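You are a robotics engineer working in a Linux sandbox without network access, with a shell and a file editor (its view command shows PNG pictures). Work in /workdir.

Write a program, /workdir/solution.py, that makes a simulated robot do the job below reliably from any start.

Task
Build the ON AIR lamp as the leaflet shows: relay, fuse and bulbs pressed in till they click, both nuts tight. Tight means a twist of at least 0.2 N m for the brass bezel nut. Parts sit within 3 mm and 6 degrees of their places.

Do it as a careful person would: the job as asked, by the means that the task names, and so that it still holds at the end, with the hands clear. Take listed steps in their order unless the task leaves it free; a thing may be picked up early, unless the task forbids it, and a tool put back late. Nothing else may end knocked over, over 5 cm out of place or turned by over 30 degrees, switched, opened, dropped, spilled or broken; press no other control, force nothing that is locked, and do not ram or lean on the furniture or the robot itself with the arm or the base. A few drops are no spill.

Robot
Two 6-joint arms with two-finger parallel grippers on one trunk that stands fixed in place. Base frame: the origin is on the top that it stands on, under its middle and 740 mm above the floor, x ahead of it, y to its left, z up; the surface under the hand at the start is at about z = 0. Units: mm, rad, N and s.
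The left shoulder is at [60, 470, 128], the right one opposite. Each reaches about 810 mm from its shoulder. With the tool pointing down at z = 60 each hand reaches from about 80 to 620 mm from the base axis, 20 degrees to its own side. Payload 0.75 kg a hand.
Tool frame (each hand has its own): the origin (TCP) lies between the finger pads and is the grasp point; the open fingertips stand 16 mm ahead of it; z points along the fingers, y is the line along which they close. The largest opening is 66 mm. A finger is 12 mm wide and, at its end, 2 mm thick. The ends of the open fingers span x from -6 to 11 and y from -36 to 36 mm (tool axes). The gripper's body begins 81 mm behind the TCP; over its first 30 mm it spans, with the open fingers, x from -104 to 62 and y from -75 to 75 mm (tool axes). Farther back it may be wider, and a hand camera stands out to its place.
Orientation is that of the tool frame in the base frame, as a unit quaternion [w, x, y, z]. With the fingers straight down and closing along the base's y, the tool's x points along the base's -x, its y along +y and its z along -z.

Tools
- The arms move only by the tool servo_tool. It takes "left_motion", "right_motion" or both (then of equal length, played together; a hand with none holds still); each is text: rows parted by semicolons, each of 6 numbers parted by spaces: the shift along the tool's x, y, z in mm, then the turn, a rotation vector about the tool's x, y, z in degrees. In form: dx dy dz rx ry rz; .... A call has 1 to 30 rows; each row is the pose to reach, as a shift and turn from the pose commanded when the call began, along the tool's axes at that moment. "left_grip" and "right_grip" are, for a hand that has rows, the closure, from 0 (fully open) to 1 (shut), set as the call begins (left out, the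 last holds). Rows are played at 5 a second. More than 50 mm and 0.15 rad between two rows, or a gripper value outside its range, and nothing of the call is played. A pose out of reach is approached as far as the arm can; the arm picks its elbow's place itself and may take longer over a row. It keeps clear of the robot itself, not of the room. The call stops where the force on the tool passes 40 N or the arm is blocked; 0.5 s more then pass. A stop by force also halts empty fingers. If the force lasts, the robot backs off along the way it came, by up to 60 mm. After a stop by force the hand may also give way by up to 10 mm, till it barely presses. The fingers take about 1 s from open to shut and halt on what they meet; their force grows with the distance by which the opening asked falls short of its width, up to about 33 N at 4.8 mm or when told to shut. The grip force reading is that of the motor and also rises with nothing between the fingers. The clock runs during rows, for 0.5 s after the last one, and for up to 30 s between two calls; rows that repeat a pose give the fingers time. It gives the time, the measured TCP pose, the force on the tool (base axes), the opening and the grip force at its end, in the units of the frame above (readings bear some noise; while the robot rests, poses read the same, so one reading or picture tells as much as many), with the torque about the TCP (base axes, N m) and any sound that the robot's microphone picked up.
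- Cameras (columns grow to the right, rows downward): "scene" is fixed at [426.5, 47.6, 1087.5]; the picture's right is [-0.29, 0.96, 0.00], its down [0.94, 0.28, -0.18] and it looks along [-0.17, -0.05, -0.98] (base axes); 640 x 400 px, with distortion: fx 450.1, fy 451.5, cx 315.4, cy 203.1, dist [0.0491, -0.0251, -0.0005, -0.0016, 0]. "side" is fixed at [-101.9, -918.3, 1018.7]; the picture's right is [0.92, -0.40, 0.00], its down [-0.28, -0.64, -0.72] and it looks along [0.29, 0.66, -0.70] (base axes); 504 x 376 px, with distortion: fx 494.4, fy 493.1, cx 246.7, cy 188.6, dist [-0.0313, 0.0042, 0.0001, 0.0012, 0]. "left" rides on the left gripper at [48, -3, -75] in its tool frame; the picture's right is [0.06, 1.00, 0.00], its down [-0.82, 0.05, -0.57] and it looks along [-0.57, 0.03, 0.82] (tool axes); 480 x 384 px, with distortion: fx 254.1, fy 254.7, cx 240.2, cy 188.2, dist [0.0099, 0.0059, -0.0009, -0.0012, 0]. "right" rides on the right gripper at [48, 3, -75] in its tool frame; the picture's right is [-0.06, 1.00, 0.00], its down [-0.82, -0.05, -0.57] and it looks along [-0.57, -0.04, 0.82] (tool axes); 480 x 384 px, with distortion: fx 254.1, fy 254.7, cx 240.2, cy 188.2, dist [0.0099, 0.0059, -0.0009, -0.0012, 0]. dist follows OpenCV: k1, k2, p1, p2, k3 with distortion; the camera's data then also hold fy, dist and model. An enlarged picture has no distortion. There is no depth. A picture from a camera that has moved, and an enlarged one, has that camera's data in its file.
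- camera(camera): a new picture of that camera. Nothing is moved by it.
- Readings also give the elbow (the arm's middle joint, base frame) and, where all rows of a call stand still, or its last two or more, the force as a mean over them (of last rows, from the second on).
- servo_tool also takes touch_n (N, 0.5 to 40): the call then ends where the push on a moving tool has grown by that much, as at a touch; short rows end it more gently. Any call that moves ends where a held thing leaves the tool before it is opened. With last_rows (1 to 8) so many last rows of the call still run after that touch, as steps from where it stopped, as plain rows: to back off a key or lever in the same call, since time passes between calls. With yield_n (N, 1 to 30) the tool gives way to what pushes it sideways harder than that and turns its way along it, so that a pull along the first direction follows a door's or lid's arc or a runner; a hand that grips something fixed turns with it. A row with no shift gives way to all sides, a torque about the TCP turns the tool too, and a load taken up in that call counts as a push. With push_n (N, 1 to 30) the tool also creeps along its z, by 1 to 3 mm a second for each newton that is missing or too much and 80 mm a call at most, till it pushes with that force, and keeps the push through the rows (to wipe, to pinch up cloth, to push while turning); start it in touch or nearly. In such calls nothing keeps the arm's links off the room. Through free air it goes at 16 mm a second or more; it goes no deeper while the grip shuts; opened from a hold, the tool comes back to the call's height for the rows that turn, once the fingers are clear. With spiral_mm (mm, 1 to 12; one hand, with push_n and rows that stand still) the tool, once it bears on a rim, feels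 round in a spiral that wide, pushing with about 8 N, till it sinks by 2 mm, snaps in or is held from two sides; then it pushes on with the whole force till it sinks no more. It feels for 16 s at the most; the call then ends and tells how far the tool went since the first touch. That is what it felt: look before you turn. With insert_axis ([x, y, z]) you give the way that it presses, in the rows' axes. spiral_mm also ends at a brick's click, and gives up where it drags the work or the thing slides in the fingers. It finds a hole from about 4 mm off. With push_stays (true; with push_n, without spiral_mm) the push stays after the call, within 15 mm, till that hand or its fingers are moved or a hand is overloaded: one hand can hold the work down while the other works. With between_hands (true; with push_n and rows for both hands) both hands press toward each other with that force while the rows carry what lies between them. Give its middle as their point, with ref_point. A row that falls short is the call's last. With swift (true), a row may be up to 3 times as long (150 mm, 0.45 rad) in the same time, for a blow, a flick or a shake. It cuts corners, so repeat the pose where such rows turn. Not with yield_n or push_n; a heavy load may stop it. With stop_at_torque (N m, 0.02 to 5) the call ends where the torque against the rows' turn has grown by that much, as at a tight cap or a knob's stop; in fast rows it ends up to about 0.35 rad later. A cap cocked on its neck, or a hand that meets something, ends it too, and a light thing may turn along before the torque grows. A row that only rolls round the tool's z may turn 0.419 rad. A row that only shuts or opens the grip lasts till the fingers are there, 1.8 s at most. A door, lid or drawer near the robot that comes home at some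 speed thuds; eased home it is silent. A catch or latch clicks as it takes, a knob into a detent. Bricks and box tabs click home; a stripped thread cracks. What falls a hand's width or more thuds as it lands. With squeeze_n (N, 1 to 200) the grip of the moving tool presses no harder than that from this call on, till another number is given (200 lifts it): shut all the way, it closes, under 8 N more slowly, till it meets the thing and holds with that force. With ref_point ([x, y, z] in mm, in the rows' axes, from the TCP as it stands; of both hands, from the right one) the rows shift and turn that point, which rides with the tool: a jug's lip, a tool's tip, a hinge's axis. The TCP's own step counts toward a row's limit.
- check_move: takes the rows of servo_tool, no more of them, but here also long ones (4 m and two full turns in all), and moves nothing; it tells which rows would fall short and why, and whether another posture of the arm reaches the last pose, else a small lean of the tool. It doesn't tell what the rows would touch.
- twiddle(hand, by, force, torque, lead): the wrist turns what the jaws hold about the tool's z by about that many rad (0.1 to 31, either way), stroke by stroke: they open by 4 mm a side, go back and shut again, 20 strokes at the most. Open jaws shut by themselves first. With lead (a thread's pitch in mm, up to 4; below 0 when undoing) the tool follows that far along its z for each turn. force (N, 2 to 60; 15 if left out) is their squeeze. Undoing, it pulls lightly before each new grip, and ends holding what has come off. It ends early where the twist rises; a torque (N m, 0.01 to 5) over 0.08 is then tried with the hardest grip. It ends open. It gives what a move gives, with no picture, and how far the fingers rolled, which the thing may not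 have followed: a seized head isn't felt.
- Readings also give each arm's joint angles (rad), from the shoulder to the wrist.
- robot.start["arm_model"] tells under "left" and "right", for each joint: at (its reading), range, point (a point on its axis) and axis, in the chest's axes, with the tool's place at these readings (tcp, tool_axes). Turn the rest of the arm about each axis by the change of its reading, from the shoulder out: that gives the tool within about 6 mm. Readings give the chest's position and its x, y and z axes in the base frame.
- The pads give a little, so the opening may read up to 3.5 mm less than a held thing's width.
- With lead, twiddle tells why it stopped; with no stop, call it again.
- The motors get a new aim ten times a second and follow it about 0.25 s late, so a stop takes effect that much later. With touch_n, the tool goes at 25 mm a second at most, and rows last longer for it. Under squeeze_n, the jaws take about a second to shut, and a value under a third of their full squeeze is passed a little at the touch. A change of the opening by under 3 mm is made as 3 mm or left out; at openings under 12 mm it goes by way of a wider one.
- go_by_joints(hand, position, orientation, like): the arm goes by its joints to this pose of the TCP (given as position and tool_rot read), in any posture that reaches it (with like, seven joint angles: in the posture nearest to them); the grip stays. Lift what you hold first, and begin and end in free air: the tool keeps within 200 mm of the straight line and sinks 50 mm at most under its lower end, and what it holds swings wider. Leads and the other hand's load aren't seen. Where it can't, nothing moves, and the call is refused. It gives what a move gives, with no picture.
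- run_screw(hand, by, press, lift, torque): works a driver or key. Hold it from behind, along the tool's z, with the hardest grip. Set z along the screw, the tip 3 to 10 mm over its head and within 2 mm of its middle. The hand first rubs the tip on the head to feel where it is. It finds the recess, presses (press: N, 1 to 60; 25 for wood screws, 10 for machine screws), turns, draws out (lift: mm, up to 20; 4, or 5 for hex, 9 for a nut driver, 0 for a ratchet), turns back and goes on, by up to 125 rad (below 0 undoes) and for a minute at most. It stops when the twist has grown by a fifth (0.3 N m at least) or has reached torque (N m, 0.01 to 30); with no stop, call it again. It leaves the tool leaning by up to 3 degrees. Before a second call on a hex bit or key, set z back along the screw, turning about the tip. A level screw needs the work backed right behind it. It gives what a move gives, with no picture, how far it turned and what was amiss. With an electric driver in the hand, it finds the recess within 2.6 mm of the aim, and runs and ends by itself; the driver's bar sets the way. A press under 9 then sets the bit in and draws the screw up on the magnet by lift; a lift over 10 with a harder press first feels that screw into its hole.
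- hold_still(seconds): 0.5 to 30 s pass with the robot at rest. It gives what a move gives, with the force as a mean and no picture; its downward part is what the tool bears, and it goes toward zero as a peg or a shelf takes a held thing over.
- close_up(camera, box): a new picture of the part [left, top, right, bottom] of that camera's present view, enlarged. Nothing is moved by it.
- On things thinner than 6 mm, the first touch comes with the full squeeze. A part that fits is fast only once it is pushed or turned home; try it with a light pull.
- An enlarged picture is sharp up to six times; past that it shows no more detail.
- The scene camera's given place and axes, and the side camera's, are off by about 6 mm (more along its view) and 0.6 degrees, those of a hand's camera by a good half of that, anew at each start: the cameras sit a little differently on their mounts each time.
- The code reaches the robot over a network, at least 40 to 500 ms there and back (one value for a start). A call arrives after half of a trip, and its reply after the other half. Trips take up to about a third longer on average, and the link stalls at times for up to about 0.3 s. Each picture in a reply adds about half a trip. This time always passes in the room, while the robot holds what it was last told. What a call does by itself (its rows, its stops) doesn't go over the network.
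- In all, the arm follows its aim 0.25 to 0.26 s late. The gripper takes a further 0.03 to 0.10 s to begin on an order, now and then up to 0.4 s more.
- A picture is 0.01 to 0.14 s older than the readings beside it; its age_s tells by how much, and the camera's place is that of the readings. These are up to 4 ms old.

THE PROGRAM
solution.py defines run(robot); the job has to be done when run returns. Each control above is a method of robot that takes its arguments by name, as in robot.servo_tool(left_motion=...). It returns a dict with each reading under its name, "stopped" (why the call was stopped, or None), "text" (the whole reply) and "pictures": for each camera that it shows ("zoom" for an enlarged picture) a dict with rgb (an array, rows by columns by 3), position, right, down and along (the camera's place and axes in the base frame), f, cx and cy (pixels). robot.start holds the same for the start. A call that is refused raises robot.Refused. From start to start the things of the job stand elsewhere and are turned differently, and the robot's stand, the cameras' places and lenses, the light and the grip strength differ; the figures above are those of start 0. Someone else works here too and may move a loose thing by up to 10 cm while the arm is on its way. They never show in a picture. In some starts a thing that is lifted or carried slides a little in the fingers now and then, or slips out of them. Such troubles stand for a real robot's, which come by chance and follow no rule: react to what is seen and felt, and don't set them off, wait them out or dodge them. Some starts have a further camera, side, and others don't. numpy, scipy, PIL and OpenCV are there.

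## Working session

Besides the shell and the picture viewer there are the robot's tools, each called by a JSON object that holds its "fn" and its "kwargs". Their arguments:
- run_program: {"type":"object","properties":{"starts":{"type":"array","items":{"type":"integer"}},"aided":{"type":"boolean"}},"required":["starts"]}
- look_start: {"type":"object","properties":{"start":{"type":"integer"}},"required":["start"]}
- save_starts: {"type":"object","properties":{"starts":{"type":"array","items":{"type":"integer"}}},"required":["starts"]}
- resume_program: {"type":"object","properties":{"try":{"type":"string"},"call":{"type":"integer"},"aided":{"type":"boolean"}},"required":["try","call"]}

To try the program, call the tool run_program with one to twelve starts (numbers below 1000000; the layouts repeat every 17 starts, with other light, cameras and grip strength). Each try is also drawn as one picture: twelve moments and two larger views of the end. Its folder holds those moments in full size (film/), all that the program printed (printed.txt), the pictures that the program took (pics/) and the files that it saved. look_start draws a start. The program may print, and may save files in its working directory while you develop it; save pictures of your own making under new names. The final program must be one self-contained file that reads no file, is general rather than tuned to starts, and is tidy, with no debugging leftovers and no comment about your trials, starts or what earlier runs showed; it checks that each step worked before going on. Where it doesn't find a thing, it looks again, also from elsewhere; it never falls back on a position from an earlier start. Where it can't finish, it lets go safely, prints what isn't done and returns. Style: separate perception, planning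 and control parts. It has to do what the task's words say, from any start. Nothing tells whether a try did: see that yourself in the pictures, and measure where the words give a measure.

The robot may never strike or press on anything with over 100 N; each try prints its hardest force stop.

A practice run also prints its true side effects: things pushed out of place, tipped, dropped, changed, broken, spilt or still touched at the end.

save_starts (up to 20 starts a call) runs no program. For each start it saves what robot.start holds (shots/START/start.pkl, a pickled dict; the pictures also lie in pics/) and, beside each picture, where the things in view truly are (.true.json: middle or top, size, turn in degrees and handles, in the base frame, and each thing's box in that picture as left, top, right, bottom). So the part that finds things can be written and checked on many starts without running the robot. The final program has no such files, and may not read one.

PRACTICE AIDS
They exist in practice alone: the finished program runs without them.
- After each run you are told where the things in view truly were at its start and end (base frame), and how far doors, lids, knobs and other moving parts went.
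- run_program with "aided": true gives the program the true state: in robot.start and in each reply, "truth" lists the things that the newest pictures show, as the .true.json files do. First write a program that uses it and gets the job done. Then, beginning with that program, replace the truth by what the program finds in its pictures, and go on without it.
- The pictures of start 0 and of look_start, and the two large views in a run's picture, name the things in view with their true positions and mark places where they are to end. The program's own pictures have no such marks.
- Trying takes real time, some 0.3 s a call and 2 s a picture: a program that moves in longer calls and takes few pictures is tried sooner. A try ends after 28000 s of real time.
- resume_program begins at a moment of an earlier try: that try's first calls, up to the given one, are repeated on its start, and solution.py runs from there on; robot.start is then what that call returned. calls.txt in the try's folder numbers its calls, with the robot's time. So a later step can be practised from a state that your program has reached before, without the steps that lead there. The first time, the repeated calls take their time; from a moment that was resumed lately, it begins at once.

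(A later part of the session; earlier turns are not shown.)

```bash
cd /workdir; cat src/d_find.py
```

```text
# ======================================================================================
# Perception, part 2: finding the board and the parts.
# ======================================================================================

class Thing:
    """The board, the base or a part at a pose in the world; a part first gets a seat, then it is fitted there."""

    def __init__(self, kind, T, letter=None):
        self.kind, self.T, self.letter = kind, T, letter
        self.seat, self.fitted, self.failures, self.tried = None, kind is BASE, 0, []

    def __str__(self):
        return f"{self.kind.name} {self.letter}" if self.letter else self.kind.name

    @property
    def shape(self):
        return LETTERED[self.letter] if self.letter else self.kind.shape

    @property
    def middle(self):
        return self.T[:3, 3] + self.kind.middle * self.T[:3, 2]

    def at(self, T):
        return Thing(self.kind, T, self.letter)

    def displacement(self, motion):
        """The farthest that a motion takes any corner."""
        corners = apply(self.T, self.shape.corners[0])
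        return np.linalg.norm(apply(motion, corners) - corners, axis=1).max()


def entries(view, camera, things, screens=()):
    """The layout for fit_edges of some things in one view; they hide each other, and screens hide them."""
    to_camera = inverse(camera)
    placed = [(thing.shape, to_camera @ thing.T) for thing in list(things) + list(screens)]
    return [(view, shape, T, placed[:k] + placed[k + 1:]) for k, (shape, T) in enumerate(placed[:len(things)])]


def find_board(view, things):
    """The world's pose in the robot's base frame, roughly, from a whole picture of the fixed camera."""
    maps, best = view.edge_maps(1.0), (-1.0, None)
    middle = view.on_level([view.size / 2], MAT_TOP)[0]
    for yaw in range(-12, 13, 2):
        guess = shift(300, np.clip(middle[1], -80, 80)) @ turn(z=yaw) @ shift(-40, 0, 0)
        for reach in (80, 8):
            traces = [Trace(*entry, spacing=3) for entry in entries(view, inverse(guess) @ view.given, things)]
            slide, score = best_slide(traces, maps, reach, 2 if reach > 8 else 1)
            pixel = view.project(guess[:3, 3] + 20 * UP)
            guess = shift(*(view.on_level(pixel + slide, 20) - view.on_level(pixel, 20))[0]) @ guess
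        best = max(best, (score, guess), key=lambda pair: pair[0])
    return best[1]


def fit_camera(views, camera, things, screens, spread, reaches, pivot=None):
    """The camera's pose that lays these things on the pictures' edges, and the fit."""
    pivot = camera if pivot is None else shift(*pivot)

    def placed(x):
        return moved(pivot, x) @ inverse(pivot) @ camera
    fit = fit_edges(lambda x: [entry for view in views for entry in entries(view, placed(x), things, screens)],
                    spread, reaches, spacing=6)
    return placed(fit.x), fit


def locate_hand_camera(view, doubt, things, screens):
    """Fits the pose of a hand's camera, starting from view.T, which is that far off (mm, degrees)."""
    reach, spread = 3 * np.hypot(doubt[0] / 200, np.radians(doubt[1])) * view.focal[0], np.repeat(doubt, 3)

    def refined(start, reaches=(12, 9, 7, 5, 4, 3, 2, 2)):
        return fit_camera([view], start, things, screens(start), 2 * spread + np.repeat((1, 0.3), 3), reaches)

    def aimed(start):
        traces = [Trace(*entry, spacing=6) for entry in entries(view, start, things, screens(start))]
        slide, score = best_slide(traces, view.edge_maps(2.0), min(reach, 70), 2)
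        return score, start @ turn(*np.degrees([slide[1], -slide[0]] / view.focal), 0)
    if reach < 5:
        return refined(view.T, (5, 3, 2, 2))
    random, best = np.random.default_rng(0), refined(view.T)
    for count in (8, 30, 60):
        if best[1].support > 0.8 or best[1].count < 60:
            break
        offsets = random.normal(0, spread * (1, 1, 0.6, 0, 0, 0.8), (count, 6))
        starts = [aimed(view.T @ from_vector(offset)) for offset in offsets]
        starts = [start for _, start in sorted(starts, key=lambda pair: -pair[0])[:3]] + [best[0]]
        best = max([best] + [refined(start) for start in starts], key=lambda found: found[1].support)
    return best


def tile_boxes(view, points, zoom):
    """Boxes of the picture whose enlargements together show these points."""
    pixels, size = view.project(points), view.size / zoom
    pixels, boxes = pixels[view.contains(pixels, 2)], []
    while len(pixels):
        corner = pixels[pixels[:, 1].argmin()]
        options = [np.clip(corner - size * (share, 0.08), 0, view.size - size) for share in np.arange(0.08, 1, 0.12)]
        covers = [(np.abs(pixels - option - size / 2) < size * 0.44).all(1) | (pixels == corner).all(1)
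                  for option in options]
        best = int(np.argmax([cover.sum() for cover in covers]))
        boxes.append(np.r_[options[best], options[best] + size])
        pixels = pixels[~covers[best]]
    return boxes


class Plan:
    """The table seen from straight above, pieced together from views; one pixel is one millimetre."""

    def __init__(self, views, low, high, z=18.0):
        self.views, self.low, self.z = views, np.array(low, float), z
        grid = np.stack(np.meshgrid(np.arange(low[0], high[0]), np.arange(low[1], high[1]), [z], indexing="ij"), -1)
        points, shape = grid.reshape(-1, 3), grid.shape[:2]
        self.rgb, self.source = np.zeros(shape + (3,), np.uint8), np.full(shape, -1)
        inset = np.zeros(shape)
        for k, view in enumerate(views):
            pixels = view.project(points).reshape(shape + (2,))
            depth = np.minimum(pixels, view.size - 1 - pixels).min(-1)
            better = depth > inset
            self.rgb[better] = view.sample(pixels, view.rgb)[better]
            self.source[better], inset[better] = k, depth[better]
        self.level = float(np.median(self.rgb[self.source >= 0][:, 1])) if (self.source >= 0).any() else 1.0

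    def spots(self, kind):
        """Places that have a kind's colour, the likeliest first, each with the view that shows it."""
        found = []
        for colour in kind.colours:
            mask = cv2.morphologyEx(coloured(self.rgb, colour, self.level).astype(np.uint8), cv2.MORPH_CLOSE,
                                    np.ones((1, 1) if colour == "white" else (4, 4), np.uint8))
            if kind in (NUT, LENS):
                mask = without_holes(mask, 900 if kind is LENS else 90)
            depth = cv2.GaussianBlur(cv2.distanceTransform(mask, cv2.DIST_L2, 5), (0, 0), 1.5)
            least, most = {LENS: (10, 60), NUT: (2.2 if colour == "brass" else 9, 14)}.get(kind, (3.5, 1e4))
            merit = depth if colour != "white" else depth / 20
            if kind is BULB:
                bright = np.sqrt(self.rgb.min(2).astype(np.float32))
                merit = cv2.GaussianBlur(bright, (0, 0), 4) - 0.5 * cv2.GaussianBlur(bright, (0, 0), 12)
            peaks = (merit >= cv2.dilate(merit, np.ones((15, 15)))) & (depth > least) & (depth < most)
            found += [(merit[i, j], np.r_[self.low + (i, j), self.z], self.views[self.source[i, j]])
                      for i, j in np.argwhere(peaks)]
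        return [spot[1:] for spot in sorted(found, key=lambda spot: -spot[0])]


def without_holes(mask, largest):
    _, labels, stats, _ = cv2.connectedComponentsWithStats(1 - mask, connectivity=4)
    return mask | (stats[:, cv2.CC_STAT_AREA] < largest)[labels].astype(np.uint8)


def coloured(rgb, colour, level):
    """Which pixels have this colour; level is the brightness of the ground in that picture."""
    r, g, b = np.moveaxis(rgb.astype(np.float32) + 3, -1, 0)
    return {"red": lambda: (r > 2.1 * g) & (r > 2.0 * b) & (g < 1.45 * b),
            "orange": lambda: ((r > 1.22 * g) | (r > 250)) & (g > 1.3 * b) & (g < 2.7 * b) & (r > 1.7 * b),
            "brass": lambda: (r > 0.9 * g) & (r < 1.65 * g) & (g > 1.4 * b),
            "teal": lambda: (g > 1.4 * r) & (b > 1.55 * r) & (b < 1.4 * g),
            "blue": lambda: (b > 1.6 * r) & (b > 1.3 * g),
            "white": lambda: np.minimum(np.minimum(r, g), 1.1 * b) > min(1.5 * level, 215)}[colour]()


def find_heaps(view):
    """The cloth that lies about on the table, as convex heaps."""
    mask = cv2.morphologyEx(coloured(view.rgb, "teal", view.level).astype(np.uint8), cv2.MORPH_OPEN, np.ones((3, 3)))
    mask, heaps = cv2.morphologyEx(mask, cv2.MORPH_CLOSE, np.ones((7, 7))), []
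    for contour in cv2.findContours(mask, cv2.RETR_EXTERNAL, cv2.CHAIN_APPROX_SIMPLE)[0]:
        if cv2.contourArea(contour) > 300:
            low, high = (view.on_level(cv2.convexHull(contour)[:, 0], z) for z in (0.0, 55.0))
            middle = (high.min(0) + high.max(0)) / 2
            if not ground(middle) and (np.abs(middle[:2]) < (350, 750)).all():
                heaps.append(Shape().solid(np.vstack([low, high, middle + 0.65 * (high - middle) + 35 * UP])))
    return heaps


def colour_share(thing, view, screens=()):
    """How much of a part's body shows its colour in this view."""
    corners = thing.shape.corners[-1]
    middle = corners.mean(0)
    inside = np.vstack([middle + share * (corners - middle) for share in (0.5, 0.65, 0.8)])
    points = apply(thing.T, inside)
    pixels = view.project(points)
    keep = view.contains(pixels)
    for screen in screens:
        to_screen = inverse(screen.T)
        keep &= ~screen.shape.hides(apply(to_screen, view.T[:3, 3]), apply(to_screen, points))
    if keep.sum() < 4:
        return 0.0
    rgb = view.sample(pixels[keep][None], view.rgb)[0]
    return float(np.any([coloured(rgb, colour, view.level) for colour in thing.kind.colours], 0).mean())


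def near(things, point, distance=70.0):
    """The things that may reach to within about this distance of a point."""
    return [thing for thing in things
            if thing.shape.clearance(apply(inverse(thing.T), [point]))[0] < distance]


def fit_thing(thing, views, screens, doubt, slide=False, axes=np.eye(3)):
    """The part as the views show it. doubt is how far off it may be: mm, mm in height and degrees,
    or six such figures along and about the given axes."""
    doubt = np.array(doubt if len(doubt) == 6 else [doubt[0], *doubt, doubt[2], doubt[2]], float)
    pivot = thing.T @ shift(z=thing.kind.middle)
    distance = np.linalg.norm(pivot[:3, 3] - views[0].T[:3, 3])
    scale = views[0].focal[0] / distance

    def placed(x):
        return thing.at(moved(pivot, np.r_[axes @ x[:3], axes @ x[3:]]) @ shift(z=-thing.kind.middle))

    def layout(x):
        return [entries(view, view.T, [placed(x)], view.screens + screens)[0] for view in views]
    start = np.zeros(6)
    if slide:
        view = views[0]
        offset, _ = best_slide([Trace(*layout(start)[0])], view.edge_maps(min(0.7 * scale, 2.5)),
                               2 * doubt[0] * scale, 1 + (scale > 2))
        start[:3] = (view.T[:3, 3] + distance * view.rays(view.project(pivot[:3, 3]) + offset)[0] - pivot[:3, 3]) @ axes
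    last = max(2.0, 0.7 * scale)
    reaches = np.geomspace(max(min(doubt[0] + 0.12 * doubt[4], 4.0) * scale, 1.5 * last), last, 6)
    fit = fit_edges(layout, doubt, reaches, start, max(2.5, scale))
    return placed(fit.x), fit


def read_letter(lens, view):
    """The lens with its letter, turned so that the letter's top points along its x; and how well that matches."""
    steps = np.arange(-FACE_HALF, FACE_HALF + 0.1, 1.0)
    face = np.stack(np.meshgrid(steps, steps, [LETTER_TOP], indexing="ij"), -1).reshape(-1, 3)
    options = []
    for quarter in range(4):
        T = lens.T @ turn(z=90 * quarter)
        white = view.sample(view.project(apply(T, face))[None], view.rgb)[0][:, 1].astype(float)
        for letter, mask in LETTER_MASKS.items():
            print_ = cv2.blur(mask.astype(np.float32), (25, 25))[::FACE_SCALE, ::FACE_SCALE].ravel()
            options.append((float(np.corrcoef(white + 1e-6 * print_, print_)[0, 1]), Thing(LENS, T, letter)))
    match, lens = max(options, key=lambda option: option[0])
    return lens, match


def rest_poses(kind, point, others):
    """How a part may lie near a point: (turns, height of its middle, how likely)."""
    outward = np.asarray(point[:2]) - MAT_CENTRE
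    rim = np.abs(np.abs(outward) - MAT_HALF)
    levels = {ground(point), ground(point, others), *((0.0, MAT_TOP) if rim.min() < 10 else ())}
    grounds = [(np.eye(4), level) for level in levels]
    for k in np.flatnonzero(rim < 25):
        slope = np.cross(UP, np.eye(3)[k]) * np.sign(outward[k]) * (14 if kind is LENS else 25)
        grounds.append((turn(*slope), MAT_TOP / 2))
    for (slope, level), (rest, height, odds) in itertools.product(grounds, kind.rests):
        yaws = np.arange(0, max(kind.period, 1) if abs(rest[2, 2]) > 0.99 else 360, 12.0)
        yield [slope @ turn(z=yaw) @ rest for yaw in yaws], level + height, odds


def sunk(thing):
    """How deep a thing reaches into the table or the mat."""
    return max(-FLOOR.clearance(apply(thing.T, thing.shape.cloud)).min(), 0.0)


def judge(thing, fit, view, screens):
    """How well a fitted part agrees with a view, from 0 to 1."""
    if any(other.shape.clearance(apply(inverse(other.T), [thing.middle]))[0] < 2 for other in screens):
        return 0.0
    share = colour_share(thing, view, view.screens + screens) if thing.kind.colours else 1.0
    return fit.support * min(share / (0.35 if thing.kind is LENS else 0.75), 1) * fit.count / (fit.count + 8)


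def recognise(kind, point, view, others):
    """The part of this kind that best explains a coloured spot, and a score from 0 to 1."""
    screens, ray = near(others, point), view.project(point)
    scale = view.focal[0] / np.linalg.norm(point - view.T[:3, 3])
    maps, best = view.edge_maps(min(0.9 * scale, 2.5)), (None, 0.0)
    for turns, height, odds in rest_poses(kind, point, screens):
        middle, options = view.on_level(ray, height)[0], []
        for T in turns:
            thing = Thing(kind, shift(*middle) @ T @ shift(z=-kind.middle))
            trace = Trace(*entries(view, view.T, [thing], view.screens)[0], spacing=max(2.5, scale))
            if len(trace) > 10:
                slide, score = best_slide([trace], maps, (9 if kind is LENS else 6) * scale, 1 + (scale > 2))
                options.append((score, thing.at(shift(*(view.on_level(ray + slide, height)[0] - middle)) @ thing.T)))
        peaks = [option for k, option in enumerate(options)
                 if option[0] >= max(options[k - 1][0], options[(k + 1) % len(options)][0])]
        for _, start in sorted(peaks, key=lambda option: -option[0])[:4]:
            thing, fit = fit_thing(start, [view], screens, (2.0, 2.5, 12.0))
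            match = 1.0
            if kind is LENS:
                thing, match = read_letter(thing, view)
                thing, fit = fit_thing(thing, [view], screens, (1.5, 2.5, 8.0))
                thing, match = read_letter(thing, view)
            score = judge(thing, fit, view, screens) * min(match / 0.8, 1) * odds - 0.015 * sunk(thing)
            if score > best[1]:
                best = (thing, score)
    return best


def find_parts(plan, known, unlikely, least=0.5):
    """The parts in a plan that are missing among the known things; unlikely tells which places to pass over."""
    found, wanted = [], {kind: kind.count - sum(thing.kind is kind for thing in known) for kind in PARTS}
    for kind in PARTS:
        options, tried = [], []
        for point, view in plan.spots(kind):
            if sum(score > least + 0.12 for _, score in options) >= wanted[kind] or len(tried) > 24:
                break
            taken = [thing for thing in known + found + [thing for thing, score in options if score > least]
                     if thing.kind in PARTS or thing.kind is GRID and not thing.fitted and kind.colours[-1] == "white"]
            eye, end = view.T[:3, 3], view.on_level(view.project(point), -5)
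            covers = [(LEAFLET, np.eye(4))] + [(thing.shape, inverse(thing.T)) for thing in taken]
            if any(np.linalg.norm(point - other) < 6 for other in tried) or any(
                    shape.hides(apply(T, eye), apply(T, end))[0] for shape, T in covers):
                continue
            tried.append(point)
            thing, score = recognise(kind, point, view, known + found)
            if thing and not unlikely(thing.middle):
                options.append((thing, score))
            if DEBUG: print("   spot", kind.name, point.round(), round(score, 2))  # DEV
        chosen = []
        for thing, score in sorted(options, key=lambda option: -option[1]):
            if score > least and len(chosen) < wanted[kind] and not any(
                    np.linalg.norm(thing.middle - other.middle) < 12 or thing.letter and thing.letter == other.letter
                    for other in chosen + found + [other for other in known if other.kind.colours]):
                thing.score = score  # DEV
                chosen.append(thing)
        found += chosen
    return found


def still_there(part, tiles, screens):
    """Whether the fixed camera's pictures show a loose part where it was."""
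    view = min(tiles, key=lambda tile: np.abs(tile.project(part.middle)[0] / tile.size - 0.5).max())
    found, fit = fit_thing(part, [view], screens, (1.0, 1.0, 4.0))
    return judge(found, fit, view, screens) > 0.6


def has_left(thing, view, screens):
    """Whether a close view shows clearly that a loose thing is no longer where it was."""
    def layout(x):
        return entries(view, view.T, [thing.at(shift(*x) @ thing.T)], screens)
    points = Trace(*layout(np.zeros(3))[0]).points
    if len(points) < (25 if thing.kind in PARTS else 60):
        return False
    scale = view.focal[0] / np.median(np.linalg.norm(apply(thing.T, points) - view.T[:3, 3], axis=1))
    fit = fit_edges(layout, (3.0, 3.0, 3.0), np.maximum(scale * np.array([5, 4, 3, 2.5]), 3))
    return fit.support < (0.62 if thing.kind is GRID else 0.34) and not (
        thing.kind.colours and colour_share(thing, view, screens) > 0.15)


def measure_loose(part, views, screens):
    """A loose part as close views show it, and a score from 0 to 1."""
    spread = 10.0 if part.kind in PARTS else 2.0
    starts = [fit_thing(part, [view], screens, (4.0, 4.0, 0.7 * spread), slide=True)[0] for view in views]
    if part.kind in PARTS:
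        starts += [recognise(part.kind, part.middle, view, screens)[0] for view in views]
    options = []
    for start in [part] + [start for start in starts if start and start.letter == part.letter]:
        for doubt in ((3.0, 3.0, spread), (1.5, 1.5, 0.6 * spread)):
            start, fit = fit_thing(start, views, screens, doubt)
        options.append((start, np.mean([judge(start, fit, view, screens) for view in views])))
    return max(options, key=lambda option: option[1])


def measure_held(part, tool, view):
    """A held part as the hand's camera shows it, and a score. It may have slid or swung between the pads."""
    found, fit = fit_thing(part, [view], [], (0.6, 0.6, 0.6, 0.7, 1.5, 0.7), axes=tool[:3, :3])
    best, pads = (found, fit.support), tool @ shift(PAD_MIDDLE, 0, 10)
    for swing, back in ((0, 0), (0, 7), (20, 0), (-20, 0), (40, 0), (-40, 0)) if fit.support < 0.72 else ():
        start = part.at(pads @ turn(y=swing) @ inverse(pads) @ part.T @ shift(z=back))
        start = fit_thing(start, [view], [], (4.0, 1.0, 4.0, 1.5, 12.0, 1.5), True, tool[:3, :3])[0]
        found, fit = fit_thing(start, [view], [], (1.0, 0.6, 1.0, 1.0, 3.0, 1.0), axes=tool[:3, :3])
        gripped = part.shape.clearance(apply(inverse(found.T) @ tool, [(PAD_MIDDLE, 0, z) for z in (0, 8, 15)])).min()
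        score = fit.support * fit.count / (fit.count + 4) - 0.2 - 0.002 * abs(swing) - 0.005 * back
        if score > best[1] and gripped < 3:
            best = (found, score)
    return best


def measure_seated(part, views, screens, entry):
    """A part that stands in its seat, fully home or higher, as views show it; and a score from 0 to 1."""
    play, tilt = (0.4, 2.0) if part.kind in PINS + (NUT,) else (0.8, 3.0 if part.kind is LENS else 0.7)
    options = []
    for height in np.arange(0, min(entry, 14), 2.5):
        start = part.at(shift(z=height) @ part.T)
        found, fit = fit_thing(start, views, screens, (play, play, 1.5, tilt, tilt, tilt))
        if np.linalg.norm((found.T - part.T)[:2, 3]) < 2.5:
            options.append((found, fit.support * fit.count / (fit.count + 4)))
    return max(options, key=lambda option: option[1] - 0.01 * (option[0].T - part.T)[2, 3], default=(part, 0.0))


def measure_frame(thing, view, screens, wide):
    """The base or the fitted grid as one close view shows it, and the fit; it may have slid on its level."""
    options = [fit_thing(thing, [view], screens, (0.6, 0.6, 0.05, 0.02, 0.02, 0.2))]
    for yaw in (0, 2.5, -2.5) if wide else ():
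        start, _ = fit_thing(thing.at(thing.T @ turn(z=yaw)), [view], screens, (7.0, 7.0, 0.05, 0.02, 0.02, 1.5), True)
        start = thing.at(level(start.T @ inverse(thing.T)) @ thing.T)
        options.append(fit_thing(start, [view], screens, (1.5, 1.5, 0.05, 0.02, 0.02, 0.6)))
    return max(options, key=lambda option: option[1].support + 0.06 * (option is options[0]))


def find_frame(thing, whole, tiles, screens):
    """The base, the grid or the bezel, looked for where it was and then all around; and the fit's support."""
    def refined(start):
        shown = [view for view in tiles if view.contains(view.project(apply(start.T, start.shape.corners[0]))).any()]
        return fit_thing(start, shown or [whole], screens, (4.0, 4.0, 2.0))
    found, fit = refined(thing)
    if fit.support < 0.8:
        maps, starts = whole.edge_maps(1.0), []
        scale = whole.focal[0] / np.linalg.norm(thing.middle - whole.T[:3, 3])
        for yaw in np.arange(-45, 46, 1.5):
            start = thing.at(shift(*thing.T[:3, 3]) @ turn(z=heading(thing.T[:3, 0]) + yaw))
            slide, score = best_slide([Trace(*entries(whole, whole.T, [start])[0], spacing=3)], maps, 130 * scale, 1)
            pixel, z = whole.project(start.middle), start.middle[2]
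            starts.append((score, start.at(shift(*(whole.on_level(pixel + slide, z)[0] - start.middle)) @ start.T)))
        starts = [start for _, start in sorted(starts, key=lambda pair: -pair[0])[:3]]
        starts += [start.at(start.T @ turn(z=180)) for start in starts if start.kind.period > 180]
        found, fit = max([(found, fit)] + [refined(start) for start in starts], key=lambda pair: pair[1].support)
    return found, fit.support
DEBUG = False  # DEV
```

```bash
cd /workdir; cat src/c_kit.py src/h_bench.py
```

```text
# ======================================================================================
# The kit. The world frame lies on the table under the middle of the lamp's base: x points
# away from the reader of the letters, y along the lamp toward the O, z up.
# ======================================================================================

MAT_TOP, BASE_TOP, STUD_TOP, HOLDER_TOP = 10.0, 26.0, 92.0, 24.0
MAT_CENTRE, MAT_HALF, MAT_COLOUR = (85.0, 0.0), (160.0, 400.0), (0.8, 1.0, 0.85)
STUDS = (158.0, -158.0)
CELLS = (120.0, 72.0, 24.0, -24.0, -72.0, -120.0)
LETTER_CELLS = {"O": 120.0, "N": 72.0, "A": -24.0, "I": -72.0, "R": -120.0}
RELAY_SOCKET, FUSE_SOCKET = (12.0, 24.0), (-14.0, 24.0)
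HOLDERS = [(185.0, side * y) for side in (1, -1) for y in (260.0, 310.0, 360.0)]
RELAY_HOLDER = (120.0, 235.0)
RAILS = ((203.0, 96.0), (203.0, -96.0))
LEAFLET = Shape().solid([(x, y, z) for y in (-218, 218) for x, z in ((257, 0), (407, 262), (430, 0))])
FLOOR = Shape().block((-400, 500), (-900, 900), (-50, 0)).block(
    *[(c - h, c + h) for c, h in zip(MAT_CENTRE, MAT_HALF)], (-10, MAT_TOP))


def make_board():
    """The mat with its holders and rails."""
    board = Shape().mark(rectangle(*MAT_HALF, MAT_TOP, MAT_CENTRE))
    for centre in HOLDERS:
        board.box(17, 17, MAT_TOP, HOLDER_TOP, centre).mark(ring(5.6, HOLDER_TOP, centre))
    board.box(17, 17, MAT_TOP, HOLDER_TOP, RELAY_HOLDER)
    for centre in RAILS:
        board.solid(np.vstack([rectangle(35, 4, z, centre) for z in (MAT_TOP, MAT_TOP + 8)]))
    return board


def make_base():
    base = Shape().box(40, 175, MAT_TOP, BASE_TOP)
    for y in LETTER_CELLS.values():
        base.mark(ring(8.1, BASE_TOP + 0.1, (0, y))).mark(ring(4.95, BASE_TOP + 0.1, (0, y)))
    base.mark(ring(4.5, BASE_TOP, FUSE_SOCKET)).mark(rectangle(5.2, 7.2, BASE_TOP, RELAY_SOCKET))
    for y in STUDS:
        base.lathe([(2.8, BASE_TOP), (2.9, STUD_TOP - 1), (2.0, STUD_TOP)], (0, y), sides=12)
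    return base


def make_grid():
    grid = Shape().box(29, 146, 0, 40)
    for y in CELLS:
        grid.mark(rectangle(25, 22, 40, (0, y)))
    for y in STUDS:
        grid.box(14, 12, 0, 43, (0, y)).mark(ring(3.65, 43, (0, y)))
    return grid


def make_bezel():
    bezel = Shape().box(29, 172, 0, 8)
    for y in LETTER_CELLS.values():
        bezel.mark(rectangle(22.4, 20.4, 8, (0, y)))
    for y in STUDS:
        bezel.mark(ring(3.7, 8, (0, y)))
    return bezel


# The letters as strokes through (up, right) points on the lens's face.
STROKES = {
    "O": [[(13, -3.9), (13, 3.9), (7.8, 9.1), (-7.8, 9.1), (-13, 3.9), (-13, -3.9), (-7.8, -9.1), (7.8, -9.1),
           (13, -3.9)]],
    "N": [[(-13, -9.1), (13, -9.1), (-13, 9.1), (13, 9.1)]],
    "A": [[(-12.6, -10.2), (13, 0), (-12.6, 10.2)], [(-4.7, -6), (-4.7, 6)]],
    "I": [[(13, 0), (-13, 0)]],
    "R": [[(-13, -7.7), (13, -7.7), (13, 3.9), (9.1, 8.6), (3.4, 8.6), (-0.4, 3.9), (-0.4, -7.7)],
          [(-0.4, 1.5), (-13, 9.1)]]}
FACE_SCALE, FACE_HALF = 10, 17
FLANGE_BOTTOM, FLANGE_TOP, LENS_TOP, LETTER_TOP = 6.5, 9.4, 20.5, 22.0


def letter_mask(letter):
    """The letter as a picture; rows run along the lens's x, columns along its y."""
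    mask = np.zeros((2 * FACE_HALF * FACE_SCALE + 1,) * 2, np.uint8)
    for stroke in STROKES[letter]:
        points = np.array(stroke, float) * (1, -1)
            along = unit(b - a)
            across = 2.35 * along[::-1] * (1, -1)
            a, b = a - 2.1 * along, b + 2.1 * along
            corners = (np.array([a + across, b + across, b - across, a - across]) + FACE_HALF) * FACE_SCALE
            cv2.fillConvexPoly(mask, np.round(corners[:, ::-1]).astype(np.int32), 1)
    return mask


def make_lens(letter=None):
    lens = Shape().box(24.3, 20.7, 0, FLANGE_BOTTOM).box(27.4, 23.4, FLANGE_BOTTOM, FLANGE_TOP)
    lens.box(20.8, 18.6, FLANGE_TOP, LENS_TOP)
    if letter:
        for contour in cv2.findContours(letter_mask(letter), cv2.RETR_LIST, cv2.CHAIN_APPROX_NONE)[0]:
            outline = cv2.approxPolyDP(contour, 5, True)[:, 0, ::-1] / FACE_SCALE - FACE_HALF
            lens.mark(np.c_[outline, np.full(len(outline), LETTER_TOP)])
    return lens


def make_bulb():
    bulb = Shape().lathe([(4.6, 0), (4.6, 8)]).lathe([(7, 8), (7, 16)])
    return bulb.lathe([(7, 16), (9.05, 21.1), (9.05, 31), (7.3, 35.5), (3.6, 38.1), (0.5, 38.7)])


def make_fuse():
    return Shape().lathe([(3.5, 0), (4.25, 0.8), (4.25, 8.7)]).lathe([(7.05, 8.7), (7.05, 27.7), (6, 28.8)])


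def make_relay():
    return Shape().rounded(4.7, 6.9, 0, 10, 0.8).rounded(8.5, 11, 9, 35, 1.2)


def make_nut():
    return Shape().lathe([(6.3, 0), (6.3, 4)]).lathe([(12.6, 4), (12.6, 13)]).mark(ring(3.25, 13))


class Kind:
    """A kind of part. Its frame lies at the end that goes in first, with z up when it is fitted."""

    def __init__(self, name, shape, count, middle, colours=(), rests=(), period=360.0):
        """middle is the height of its body's middle; rests are (turn, that middle's height, odds) as it may lie."""
        self.name, self.shape, self.count, self.middle = name, shape, count, middle
        self.colours, self.rests, self.period = colours, rests, period
        self.height = max(corners[:, 2].max() for corners in shape.corners)


BOARD = Kind("board", make_board(), 1, 20.0)
BASE = Kind("base", make_base(), 1, 20.0, period=180.0)
GRID = Kind("grid", make_grid(), 1, 20.0, (), [(turn(), 20, 1)], 180.0)
BEZEL = Kind("bezel", make_bezel(), 1, 4.0, (), [(turn(), 4, 1)])
BULB = Kind("bulb", make_bulb(), 5, 26.5, ("white",), [(turn(y=90), 9, 1), (turn(), 28, 0.85)], 0.0)
FUSE = Kind("fuse", make_fuse(), 1, 19.0, ("orange",),
            [(turn(y=90), 7, 1), (turn(), 19, 0.85), (turn(y=180), 10, 0.85)], 0.0)
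RELAY = Kind("relay", make_relay(), 1, 22.0, ("blue",),
             [(turn(y=90), 8.5, 1), (turn(x=90), 11, 1), (turn(), 22, 0.85), (turn(y=180), 13, 0.9)], 180.0)
NUT = Kind("nut", make_nut(), 2, 8.5, ("brass", "white"),
           [(turn(), 8.5, 1), (turn(y=180), 4.5, 0.95), (turn(y=90), 12.6, 0.9), (turn(y=40), 8, 0.85)], 0.0)
LENS = Kind("lens", make_lens(), 5, 15.0, ("red",), [(turn(), 15, 1)], 180.0)
LETTERED = {letter: make_lens(letter) for letter in STROKES}
LETTER_MASKS = {letter: letter_mask(letter) for letter in STROKES}
PINS, PARTS, FRAMES = (RELAY, FUSE, BULB), (LENS, RELAY, FUSE, NUT, BULB), (BASE, GRID, BEZEL)


class Seat:
    """Where a part belongs: a pose on the base or, for a lens, on the grid.

    The part begins to enter at the height entry over that pose, and it stays there by itself from the height safe.
    """

    def __init__(self, kind, place, entry, safe, letter=None):
        self.kind, self.T, self.entry, self.safe, self.letter = kind, shift(*place), entry, safe, letter
        self.carrier = GRID if kind is LENS else BASE

    def __str__(self):
        return f"{self.kind.name} {self.letter}" if self.letter else self.kind.name


# The leaflet's steps. Within one the order is free; inner places come first, as they are harder to reach.
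STEPS = [[Seat(RELAY, (*RELAY_SOCKET, BASE_TOP - 9), 9, 6), Seat(FUSE, (*FUSE_SOCKET, BASE_TOP - 8.7), 8.7, 5)],
         [Seat(BULB, (0, LETTER_CELLS[letter], BASE_TOP - 8), 8, 4.5) for letter in "ANIOR"],
         [Seat(GRID, (0, 0, BASE_TOP), STUD_TOP - BASE_TOP, 4)],
         [Seat(LENS, (0, LETTER_CELLS[letter], 40 - FLANGE_BOTTOM), FLANGE_BOTTOM, 4, letter) for letter in "ANIOR"],
         [Seat(BEZEL, (0, 0, BASE_TOP + 43), STUD_TOP - BASE_TOP - 43, 4)],
         [Seat(NUT, (0, y, BASE_TOP + 51), STUD_TOP - BASE_TOP - 51, 10) for y in STUDS]]
THREAD = 6.0  # A nut slides down its stud to this height over its seat.


def ground(point, things=()):
    """The height of the table, the mat or the highest of these frames under a point."""
    z = MAT_TOP if (np.abs(np.asarray(point[:2]) - MAT_CENTRE) < MAT_HALF).all() else 0.0
    for thing in things:
        corner = thing.shape.corners[0].max(0)
        if thing.kind in FRAMES and (np.abs(apply(inverse(thing.T), point)[:2]) < corner[:2]).all():
            z = max(z, thing.T[2, 3] + corner[2])
    return z


# ======================================================================================
# Perception, part 3: keeping track of the things on the bench.
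# ======================================================================================

AREA = np.array([[-160, -520], [320, 520]])
# Where each hand's camera looks to learn the arm: x, y toward its own side, distance, turn and lean.
SURVEY_LOOKS = ((40, 110, 230, 0, 0), (150, 260, 230, -70, 0), (20, 100, 190, 80, 0), (0, 40, 190, 20, -35),
                (160, 280, 210, 30, -20), (100, 60, 210, -100, 10), (10, 110, 180, -30, 25), (0, 120, 170, 160, 0))

SEARCH_SPOTS = [(x, side * y) for side in (1, -1) for y in (380, 220, 60) for x in (190, 40, -110)]


class Bench:
    """What the program knows of the things, and the looks by which it learns it."""

    def __init__(self, rig):
        self.rig, self.scene, self.heaps, self.misses, self.alarms = rig, None, [], [], []
        self.looks, self.spots = SURVEY_LOOKS, itertools.cycle(SEARCH_SPOTS)
        self.things = [Thing(BOARD, np.eye(4)), Thing(BASE, np.eye(4)), Thing(GRID, shift(110, 0, MAT_TOP)),
                       Thing(BEZEL, shift(RAILS[0][0], 0, MAT_TOP + 8))]

    def loose(self, seat):
        """The known parts that would suit a seat."""
        return [thing for thing in self.things
                if thing.kind is seat.kind and thing.letter == seat.letter and not thing.seat]

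    def others(self, part):
        return [thing for thing in self.things if thing is not part]

    def carrier(self, seat):
        return next(thing for thing in self.things if thing.kind is seat.carrier)

    def place_of(self, seat):
        return self.carrier(seat).T @ seat.T

    def stands_in(self, part, seat, slack=0.0):
        """Whether a bulb, the fuse or the relay stands in this socket, be it home or not."""
        off = (part.T - self.place_of(seat))[:3, 3]
        return seat.kind in PINS and angle_between(part.T[:3, 2], UP) < 10 + 2 * slack \
            and np.linalg.norm(off[:2]) < 2.5 + slack and off[2] < seat.entry - 1 + slack

    def space(self, without=None):
        return Space(self.rig.arms, self.others(without), self.heaps)

    def travel(self, arm, q, grasp=None):
        """Takes the arm to these joint angles on a free way."""
        way = self.space(grasp and grasp.part).way(arm, q, grasp and grasp.held)
        if way is None:
            raise Setback("there is no free way for the arm")
        self.rig.swing(arm, way)

    def open_hand(self, arm):
        """Opens the fingers as far as there is room, to clear the camera's view."""
        space = self.space()
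        for width in np.arange(WIDEST, arm.width + 3, -8):
            if space.free(arm.tool, mitten(width), 3):
                return self.rig.grip(arm, width)

    def park(self, arm):
        """Takes the arm to its own side, out of the fixed camera's view and the other arm's way."""
        q = arm.chain.solve(shift(260, 560 * arm.side, 220) @ DOWN)
        if np.abs(q - arm.q).max() > 0.05:
            if self.scene is None:
                self.rig.swing(arm, [q])
            else:
                self.travel(arm, q)

    def employ(self, arm):
        for other in self.rig.arms:
            if other is not arm:
                self.park(other)

    def survey(self):
        """Finds the lamp, and every part that is not fitted yet, with the fixed camera."""
        for arm in self.rig.arms:
            self.park(arm)
        whole = View(self.rig.picture("scene"), self.scene)
        if self.scene is None:
            whole.T = inverse(find_board(whole, self.things)) @ whole.given
        points = [(x, y, 15) for x in range(*AREA[:, 0], 30) for y in range(*AREA[:, 1], 30)]
        tiles = [View(self.rig.picture("scene", box), whole.T) for box in tile_boxes(whole, np.array(points), 3)]
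        if self.scene is None:
            self.place_cameras(whole, tiles)
        plan = Plan(tiles, *AREA)
        for view in tiles:
            view.level = plan.level
        self.heaps = find_heaps(whole)
        self.follow_frames(whole, tiles)
        self.things = [thing for thing in self.things if thing.seat or thing.kind not in PARTS
                       or still_there(thing, tiles, near(self.things[:4], thing.middle))]
        self.things += find_parts(plan, self.things, self.unlikely)
        dev_things(self)  # DEV

    def unlikely(self, point):
        """Whether a place lies on a heap, or close looks have twice found nothing there."""
        return sum(np.linalg.norm((point - miss)[:2]) < 10 for miss in self.misses) > 1 \
            or any(heap.clearance(np.array([[*point[:2], 40]]))[0] < -18 for heap in self.heaps)

    def place_cameras(self, whole, tiles):
        """Ties the fixed camera, and through it the robot, to the board."""
        pivot = (90, 0, 20)
        camera, _ = fit_camera(tiles, whole.T, self.things, (), [10, 10, 10, 1, 1, 1], (12, 8, 5, 4), pivot)
        camera, fit = fit_camera(tiles, camera, self.things[:2], self.things[2:], [5, 5, 5, 0.5, 0.5, 0.5], (4, 3, 2),
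                                 pivot)
        if fit.support < 0.5:
            raise Setback("the lamp's base is not in sight")
        self.scene = camera
        for view in tiles + [whole]:
            view.T = camera
        base = camera @ inverse(whole.given)
        for arm in self.rig.arms:
            arm.calibration.base = level(base)

    def follow_frames(self, whole, tiles):
        """Finds the lamp by its topmost frame, and the frames that are still loose."""
        frames = self.things[1:4]
        top = [thing for thing in frames if thing.fitted][-1]
        for thing in [top] + [thing for thing in frames if not thing.fitted]:
            screens = [other for other in self.others(thing) if other.kind is LENS and other.fitted
                       or other.kind not in PARTS and not (other.fitted and thing.fitted)]
            found, support = find_frame(thing, whole, tiles, screens)
            motion = found.T @ inverse(thing.T)
            dev_note("frame", thing, support, to_vector(inverse(thing.T) @ found.T))  # DEV
            if thing is not top:
                thing.T = found.T
            elif support > 0.6 and top.displacement(level(motion)) > 3:
                self.move_lamp(level(motion))

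    def move_lamp(self, motion):
        if self.things[1].displacement(motion) > 2.4: dev_note("LAMP MOVED", to_vector(motion))  # DEV
        for thing in self.things:
            if thing.fitted or thing.seat:
                thing.T = motion @ thing.T

    def search(self, seat):
        """Looks over the table with the hands' cameras, on from where the last search ended, for a seat's part."""
        for _ in SEARCH_SPOTS:
            point = np.array([*next(self.spots), MAT_TOP])
            arm = self.rig.arms[0 if point[1] > 0 else 1]
            self.employ(arm)
            way = self.space().way_to_view(arm, point, 270, view_cost(arm, [], 0, 45))
            if way:
                self.rig.swing(arm, way)
                self.open_hand(arm)
                plan = Plan([self.look(arm)], point[:2] - 170, point[:2] + 170)
                self.things += find_parts(plan, self.things, self.unlikely)
            if self.loose(seat):
                return
        self.misses = []

    def look(self, arm, grasp=None, learn=True):
        """A view from the hand's camera. What it shows of the board and the base refines the arm's calibration."""
        self.rig.call("hold_still", seconds=0.5)
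        calibration = arm.calibration
        view = View(self.rig.picture(arm.name), calibration.camera(arm.q))
        riding = [Thing(fingers(round(arm.width), 1.5), np.eye(4))] + ([grasp.held] if grasp else [])
        doubt = calibration.doubt(arm.q)
        marks = self.things[:4 if doubt[1] > 0.4 else 2]

        def screens(camera):
            tool = camera @ inverse(calibration.seat())
            return [thing.at(tool @ thing.T) for thing in riding] + [
                thing for thing in self.others(grasp and grasp.part) if thing not in marks]
        DEVSTATE["look"] = ""  # DEV
        if learn:
            if calibration.proven:
                self.watch_lamp(view, screens(view.T))
            camera, fit = locate_hand_camera(view, doubt, marks, screens)
            dev_look(self, arm, view, camera, fit)  # DEV
            if fit.support > 0.7 and fit.count > 60:
                calibration.add(arm.q, camera, 4 * fit.covariance)
        view.T = calibration.camera(arm.q)
        view.screens = [riding[0].at(arm.tool)]
        return view

    def watch_things(self, view, part, held=()):
        """Raises a setback, once for each place, where a view shows that a loose thing other than this part moved."""
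        for thing in near(self.others(part)[1:], view.T[:3, 3], 260):
            if not (thing.fitted or thing.seat or any(np.linalg.norm(thing.middle - at) < 8 for at in self.alarms)):
                screens = view.screens + list(held) + [other for other in self.others(part)[1:] if other is not thing]
                if has_left(thing, view, screens):
                    self.alarms.append(thing.middle)
                    raise Setback(f"the {thing} has been moved")

    def move_by_stud(self, seat, point):
        """The lamp was drawn by a nut's stud to this point; it turned about the other stud."""
        here, other = self.place_of(seat)[:3, 3], apply(self.things[1].T, -seat.T[:3, 3])
        self.move_lamp(shift(*point[:2]) @ turn(z=heading(point - other) - heading(here - other)) @ shift(*-here[:2]))

    def watch_lamp(self, view, screens):
        """The lamp stands loose on the mat; follows it where a view shows clearly that it has slid."""
        base = self.things[1]
        shown = apply(base.T, Trace(*entries(view, view.T, [base], screens)[0]).points)
        if len(shown) < 40:
            return

        def motion_to(thing):
            motion = level(thing.T) @ inverse(level(base.T))
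            return motion, np.linalg.norm(apply(motion, shown) - shown, axis=1).mean()
        found, fit = measure_frame(base, view, screens, False)
        if fit.count > 80 and fit.support < 0.9:
            found, fit = measure_frame(base, view, screens, True)
        if motion_to(found)[1] > 1.0:
            found, fit = fit_thing(found, [view], screens, (1.5, 1.5, 1.5, 0.3, 0.3, 0.5))
        motion, slide = motion_to(found)
        certain = 4 * np.sqrt(fit.covariance[0, 0] + fit.covariance[1, 1] + 9 * fit.covariance[5, 5])
        if fit.count > 80 and fit.support > 0.75 and slide > 1.5 and base.displacement(motion) > max(2.5, certain):
            self.move_lamp(motion)

    def calibrate(self, arm):
        """Learns where the arm truly is, from views of the board in different postures."""
        arm.calibration.forget()
        for x, y, distance, yaw, lean in self.looks:
            seat = arm.calibration.seat()
            camera = turn(z=yaw * arm.side) @ turn(y=lean) @ DOWN @ pose(rotation=seat[:3, :3])
            tool = shift(*((x, y * arm.side, 20) - distance * camera[:3, 2])) @ camera @ inverse(seat)
            tool[2, 3] = max(tool[2, 3], 130)
            q, _ = posture(arm, tool)
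            if q is not None:
                self.rig.swing(arm, [q])
                self.look(arm)
        self.park(arm)
        arm.calibration.proven = arm.calibration.agreeing() >= 5
        dev_note("agreeing", arm.calibration.agreeing())  # DEV
        if not arm.calibration.proven:
            self.looks = self.looks[2:] + self.looks[:2]
            raise Setback(f"the {arm.name} hand's camera does not find the board")

    def view_of(self, arm, part, earlier, slant=0, leeway=45):
        """A view of a part from close by, from another direction than the earlier views."""
        way = self.space().way_to_view(arm, part.middle, 165 if part.kind in PARTS else 230,
                                       view_cost(arm, earlier, slant, leeway))
        if way is None:
            raise OutOfView(f"the {part} cannot be looked at")
        self.rig.swing(arm, way)
        self.open_hand(arm)
        view = self.look(arm)
        self.watch_things(view, part)
        return view

    def examine(self, arm, part):
        """Measures where a loose part lies, from two sides; gives the views."""
        views, screens = [], near(self.others(part), part.middle, 70 if part.kind in PARTS else 250)
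        for _ in range(2):
            views.append(self.view_of(arm, part, views))
        found, score = measure_loose(part, views, screens)
        if 0.15 < score < 0.6:
            third = self.view_of(arm, part, views)
            for pair in [[view, third] for view in views]:
                found, score, views = max((found, score, views), (*measure_loose(part, pair, screens), pair),
                                          key=lambda option: option[1])
        dev_fit("examine", part, found, score, views, screens)  # DEV
        if score < 0.55:
            if part.kind in PARTS:
                self.misses.append(part.middle)
                self.things.remove(part)
            raise Setback(f"the {part} is not where it was seen")
        part.T = found.T
        return views

    def in_hand(self, grasp, learn=True):
        """Measures anew how a part sits in the fingers; gives the view."""
        arm = grasp.arm
        view = self.look(arm, grasp, learn)
        if arm.width < 0.5 * grasp.hold.width:
            raise Setback(f"the {grasp.part} has slipped out of the fingers")
        found, score = measure_held(grasp.placed, arm.tool, view)
        dev_fit("in hand", grasp.placed, found, score, [view], [], arm.tool)  # DEV
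        if score < 0.4:
            raise Setback(f"the {grasp.part} is not in the fingers as it was taken")
        grasp.held = found.at(inverse(arm.tool) @ found.T)
        return view

    def on_stud(self, arm, nut, seat):
        """Measures where a nut stands between the open fingers; the lamp has come along with it."""
        view, screens = self.look(arm, learn=False), near(self.others(nut)[2:], nut.middle)
        options = [fit_thing(nut, [view], screens, (reach, reach, 0.5, 0.3, 0.3, 0.3), reach > 2)
                   for reach in (1.5, 4.0)]
        found, fit = max(options, key=lambda option: option[1].support + 0.05 * (option is options[0]))
        dev_fit("on stud", nut, found, judge(found, fit, view, screens), [view], screens)  # DEV
        if judge(found, fit, view, screens) < 0.45:
            raise Setback("the nut is not between the fingers")
        self.move_by_stud(seat, found.T[:3, 3])
        nut.T = shift(*found.T[:3, 3])

    def sight_seat(self, seat, view, part):
        """Where one view shows a seat to be; the part is in the picture as given."""
        carrier = self.carrier(seat)
        screens = [part] + [thing for thing in self.things if thing.fitted and thing is not carrier]
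        found, fit = measure_frame(carrier, view, screens, False)
        if fit.count > 40 and fit.support < 0.75:
            found, fit = measure_frame(carrier, view, screens, True)
            if fit.support < 0.45:
                raise Setback("the lamp is not where it was")
        goal = level(found.T @ inverse(carrier.T)) @ self.place_of(seat)
        dev_note("seat", goal[:2, 3] - self.place_of(seat)[:2, 3], fit.support, fit.count)  # DEV
        return goal

    def inspect(self, arm, part, seat):
        """How high a part that was let go stands over its seat, by slanting views."""
        views = []
        for _ in range(2):
            views.append(self.view_of(arm, part, views, 45, 15))
            goal = self.sight_seat(seat, views[-1], part)
            expected = part.at(nearest_alike(part, goal, part.T))
            screens = near(self.others(part), part.middle, 70 if part.kind in PARTS else 250)
            found, score = measure_seated(expected, views, screens, seat.entry)
            dev_fit("inspect", expected, found, score, views, screens)  # DEV
            if score > 0.6:
                break
        if score < 0.45:
            part.seat = None
            raise Setback(f"the {part} is not in its seat")
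        part.T = found.T
        base = part.shape.corners[0]
        return float((apply(found.T, base) - apply(expected.T, base))[:, 2].max())
```

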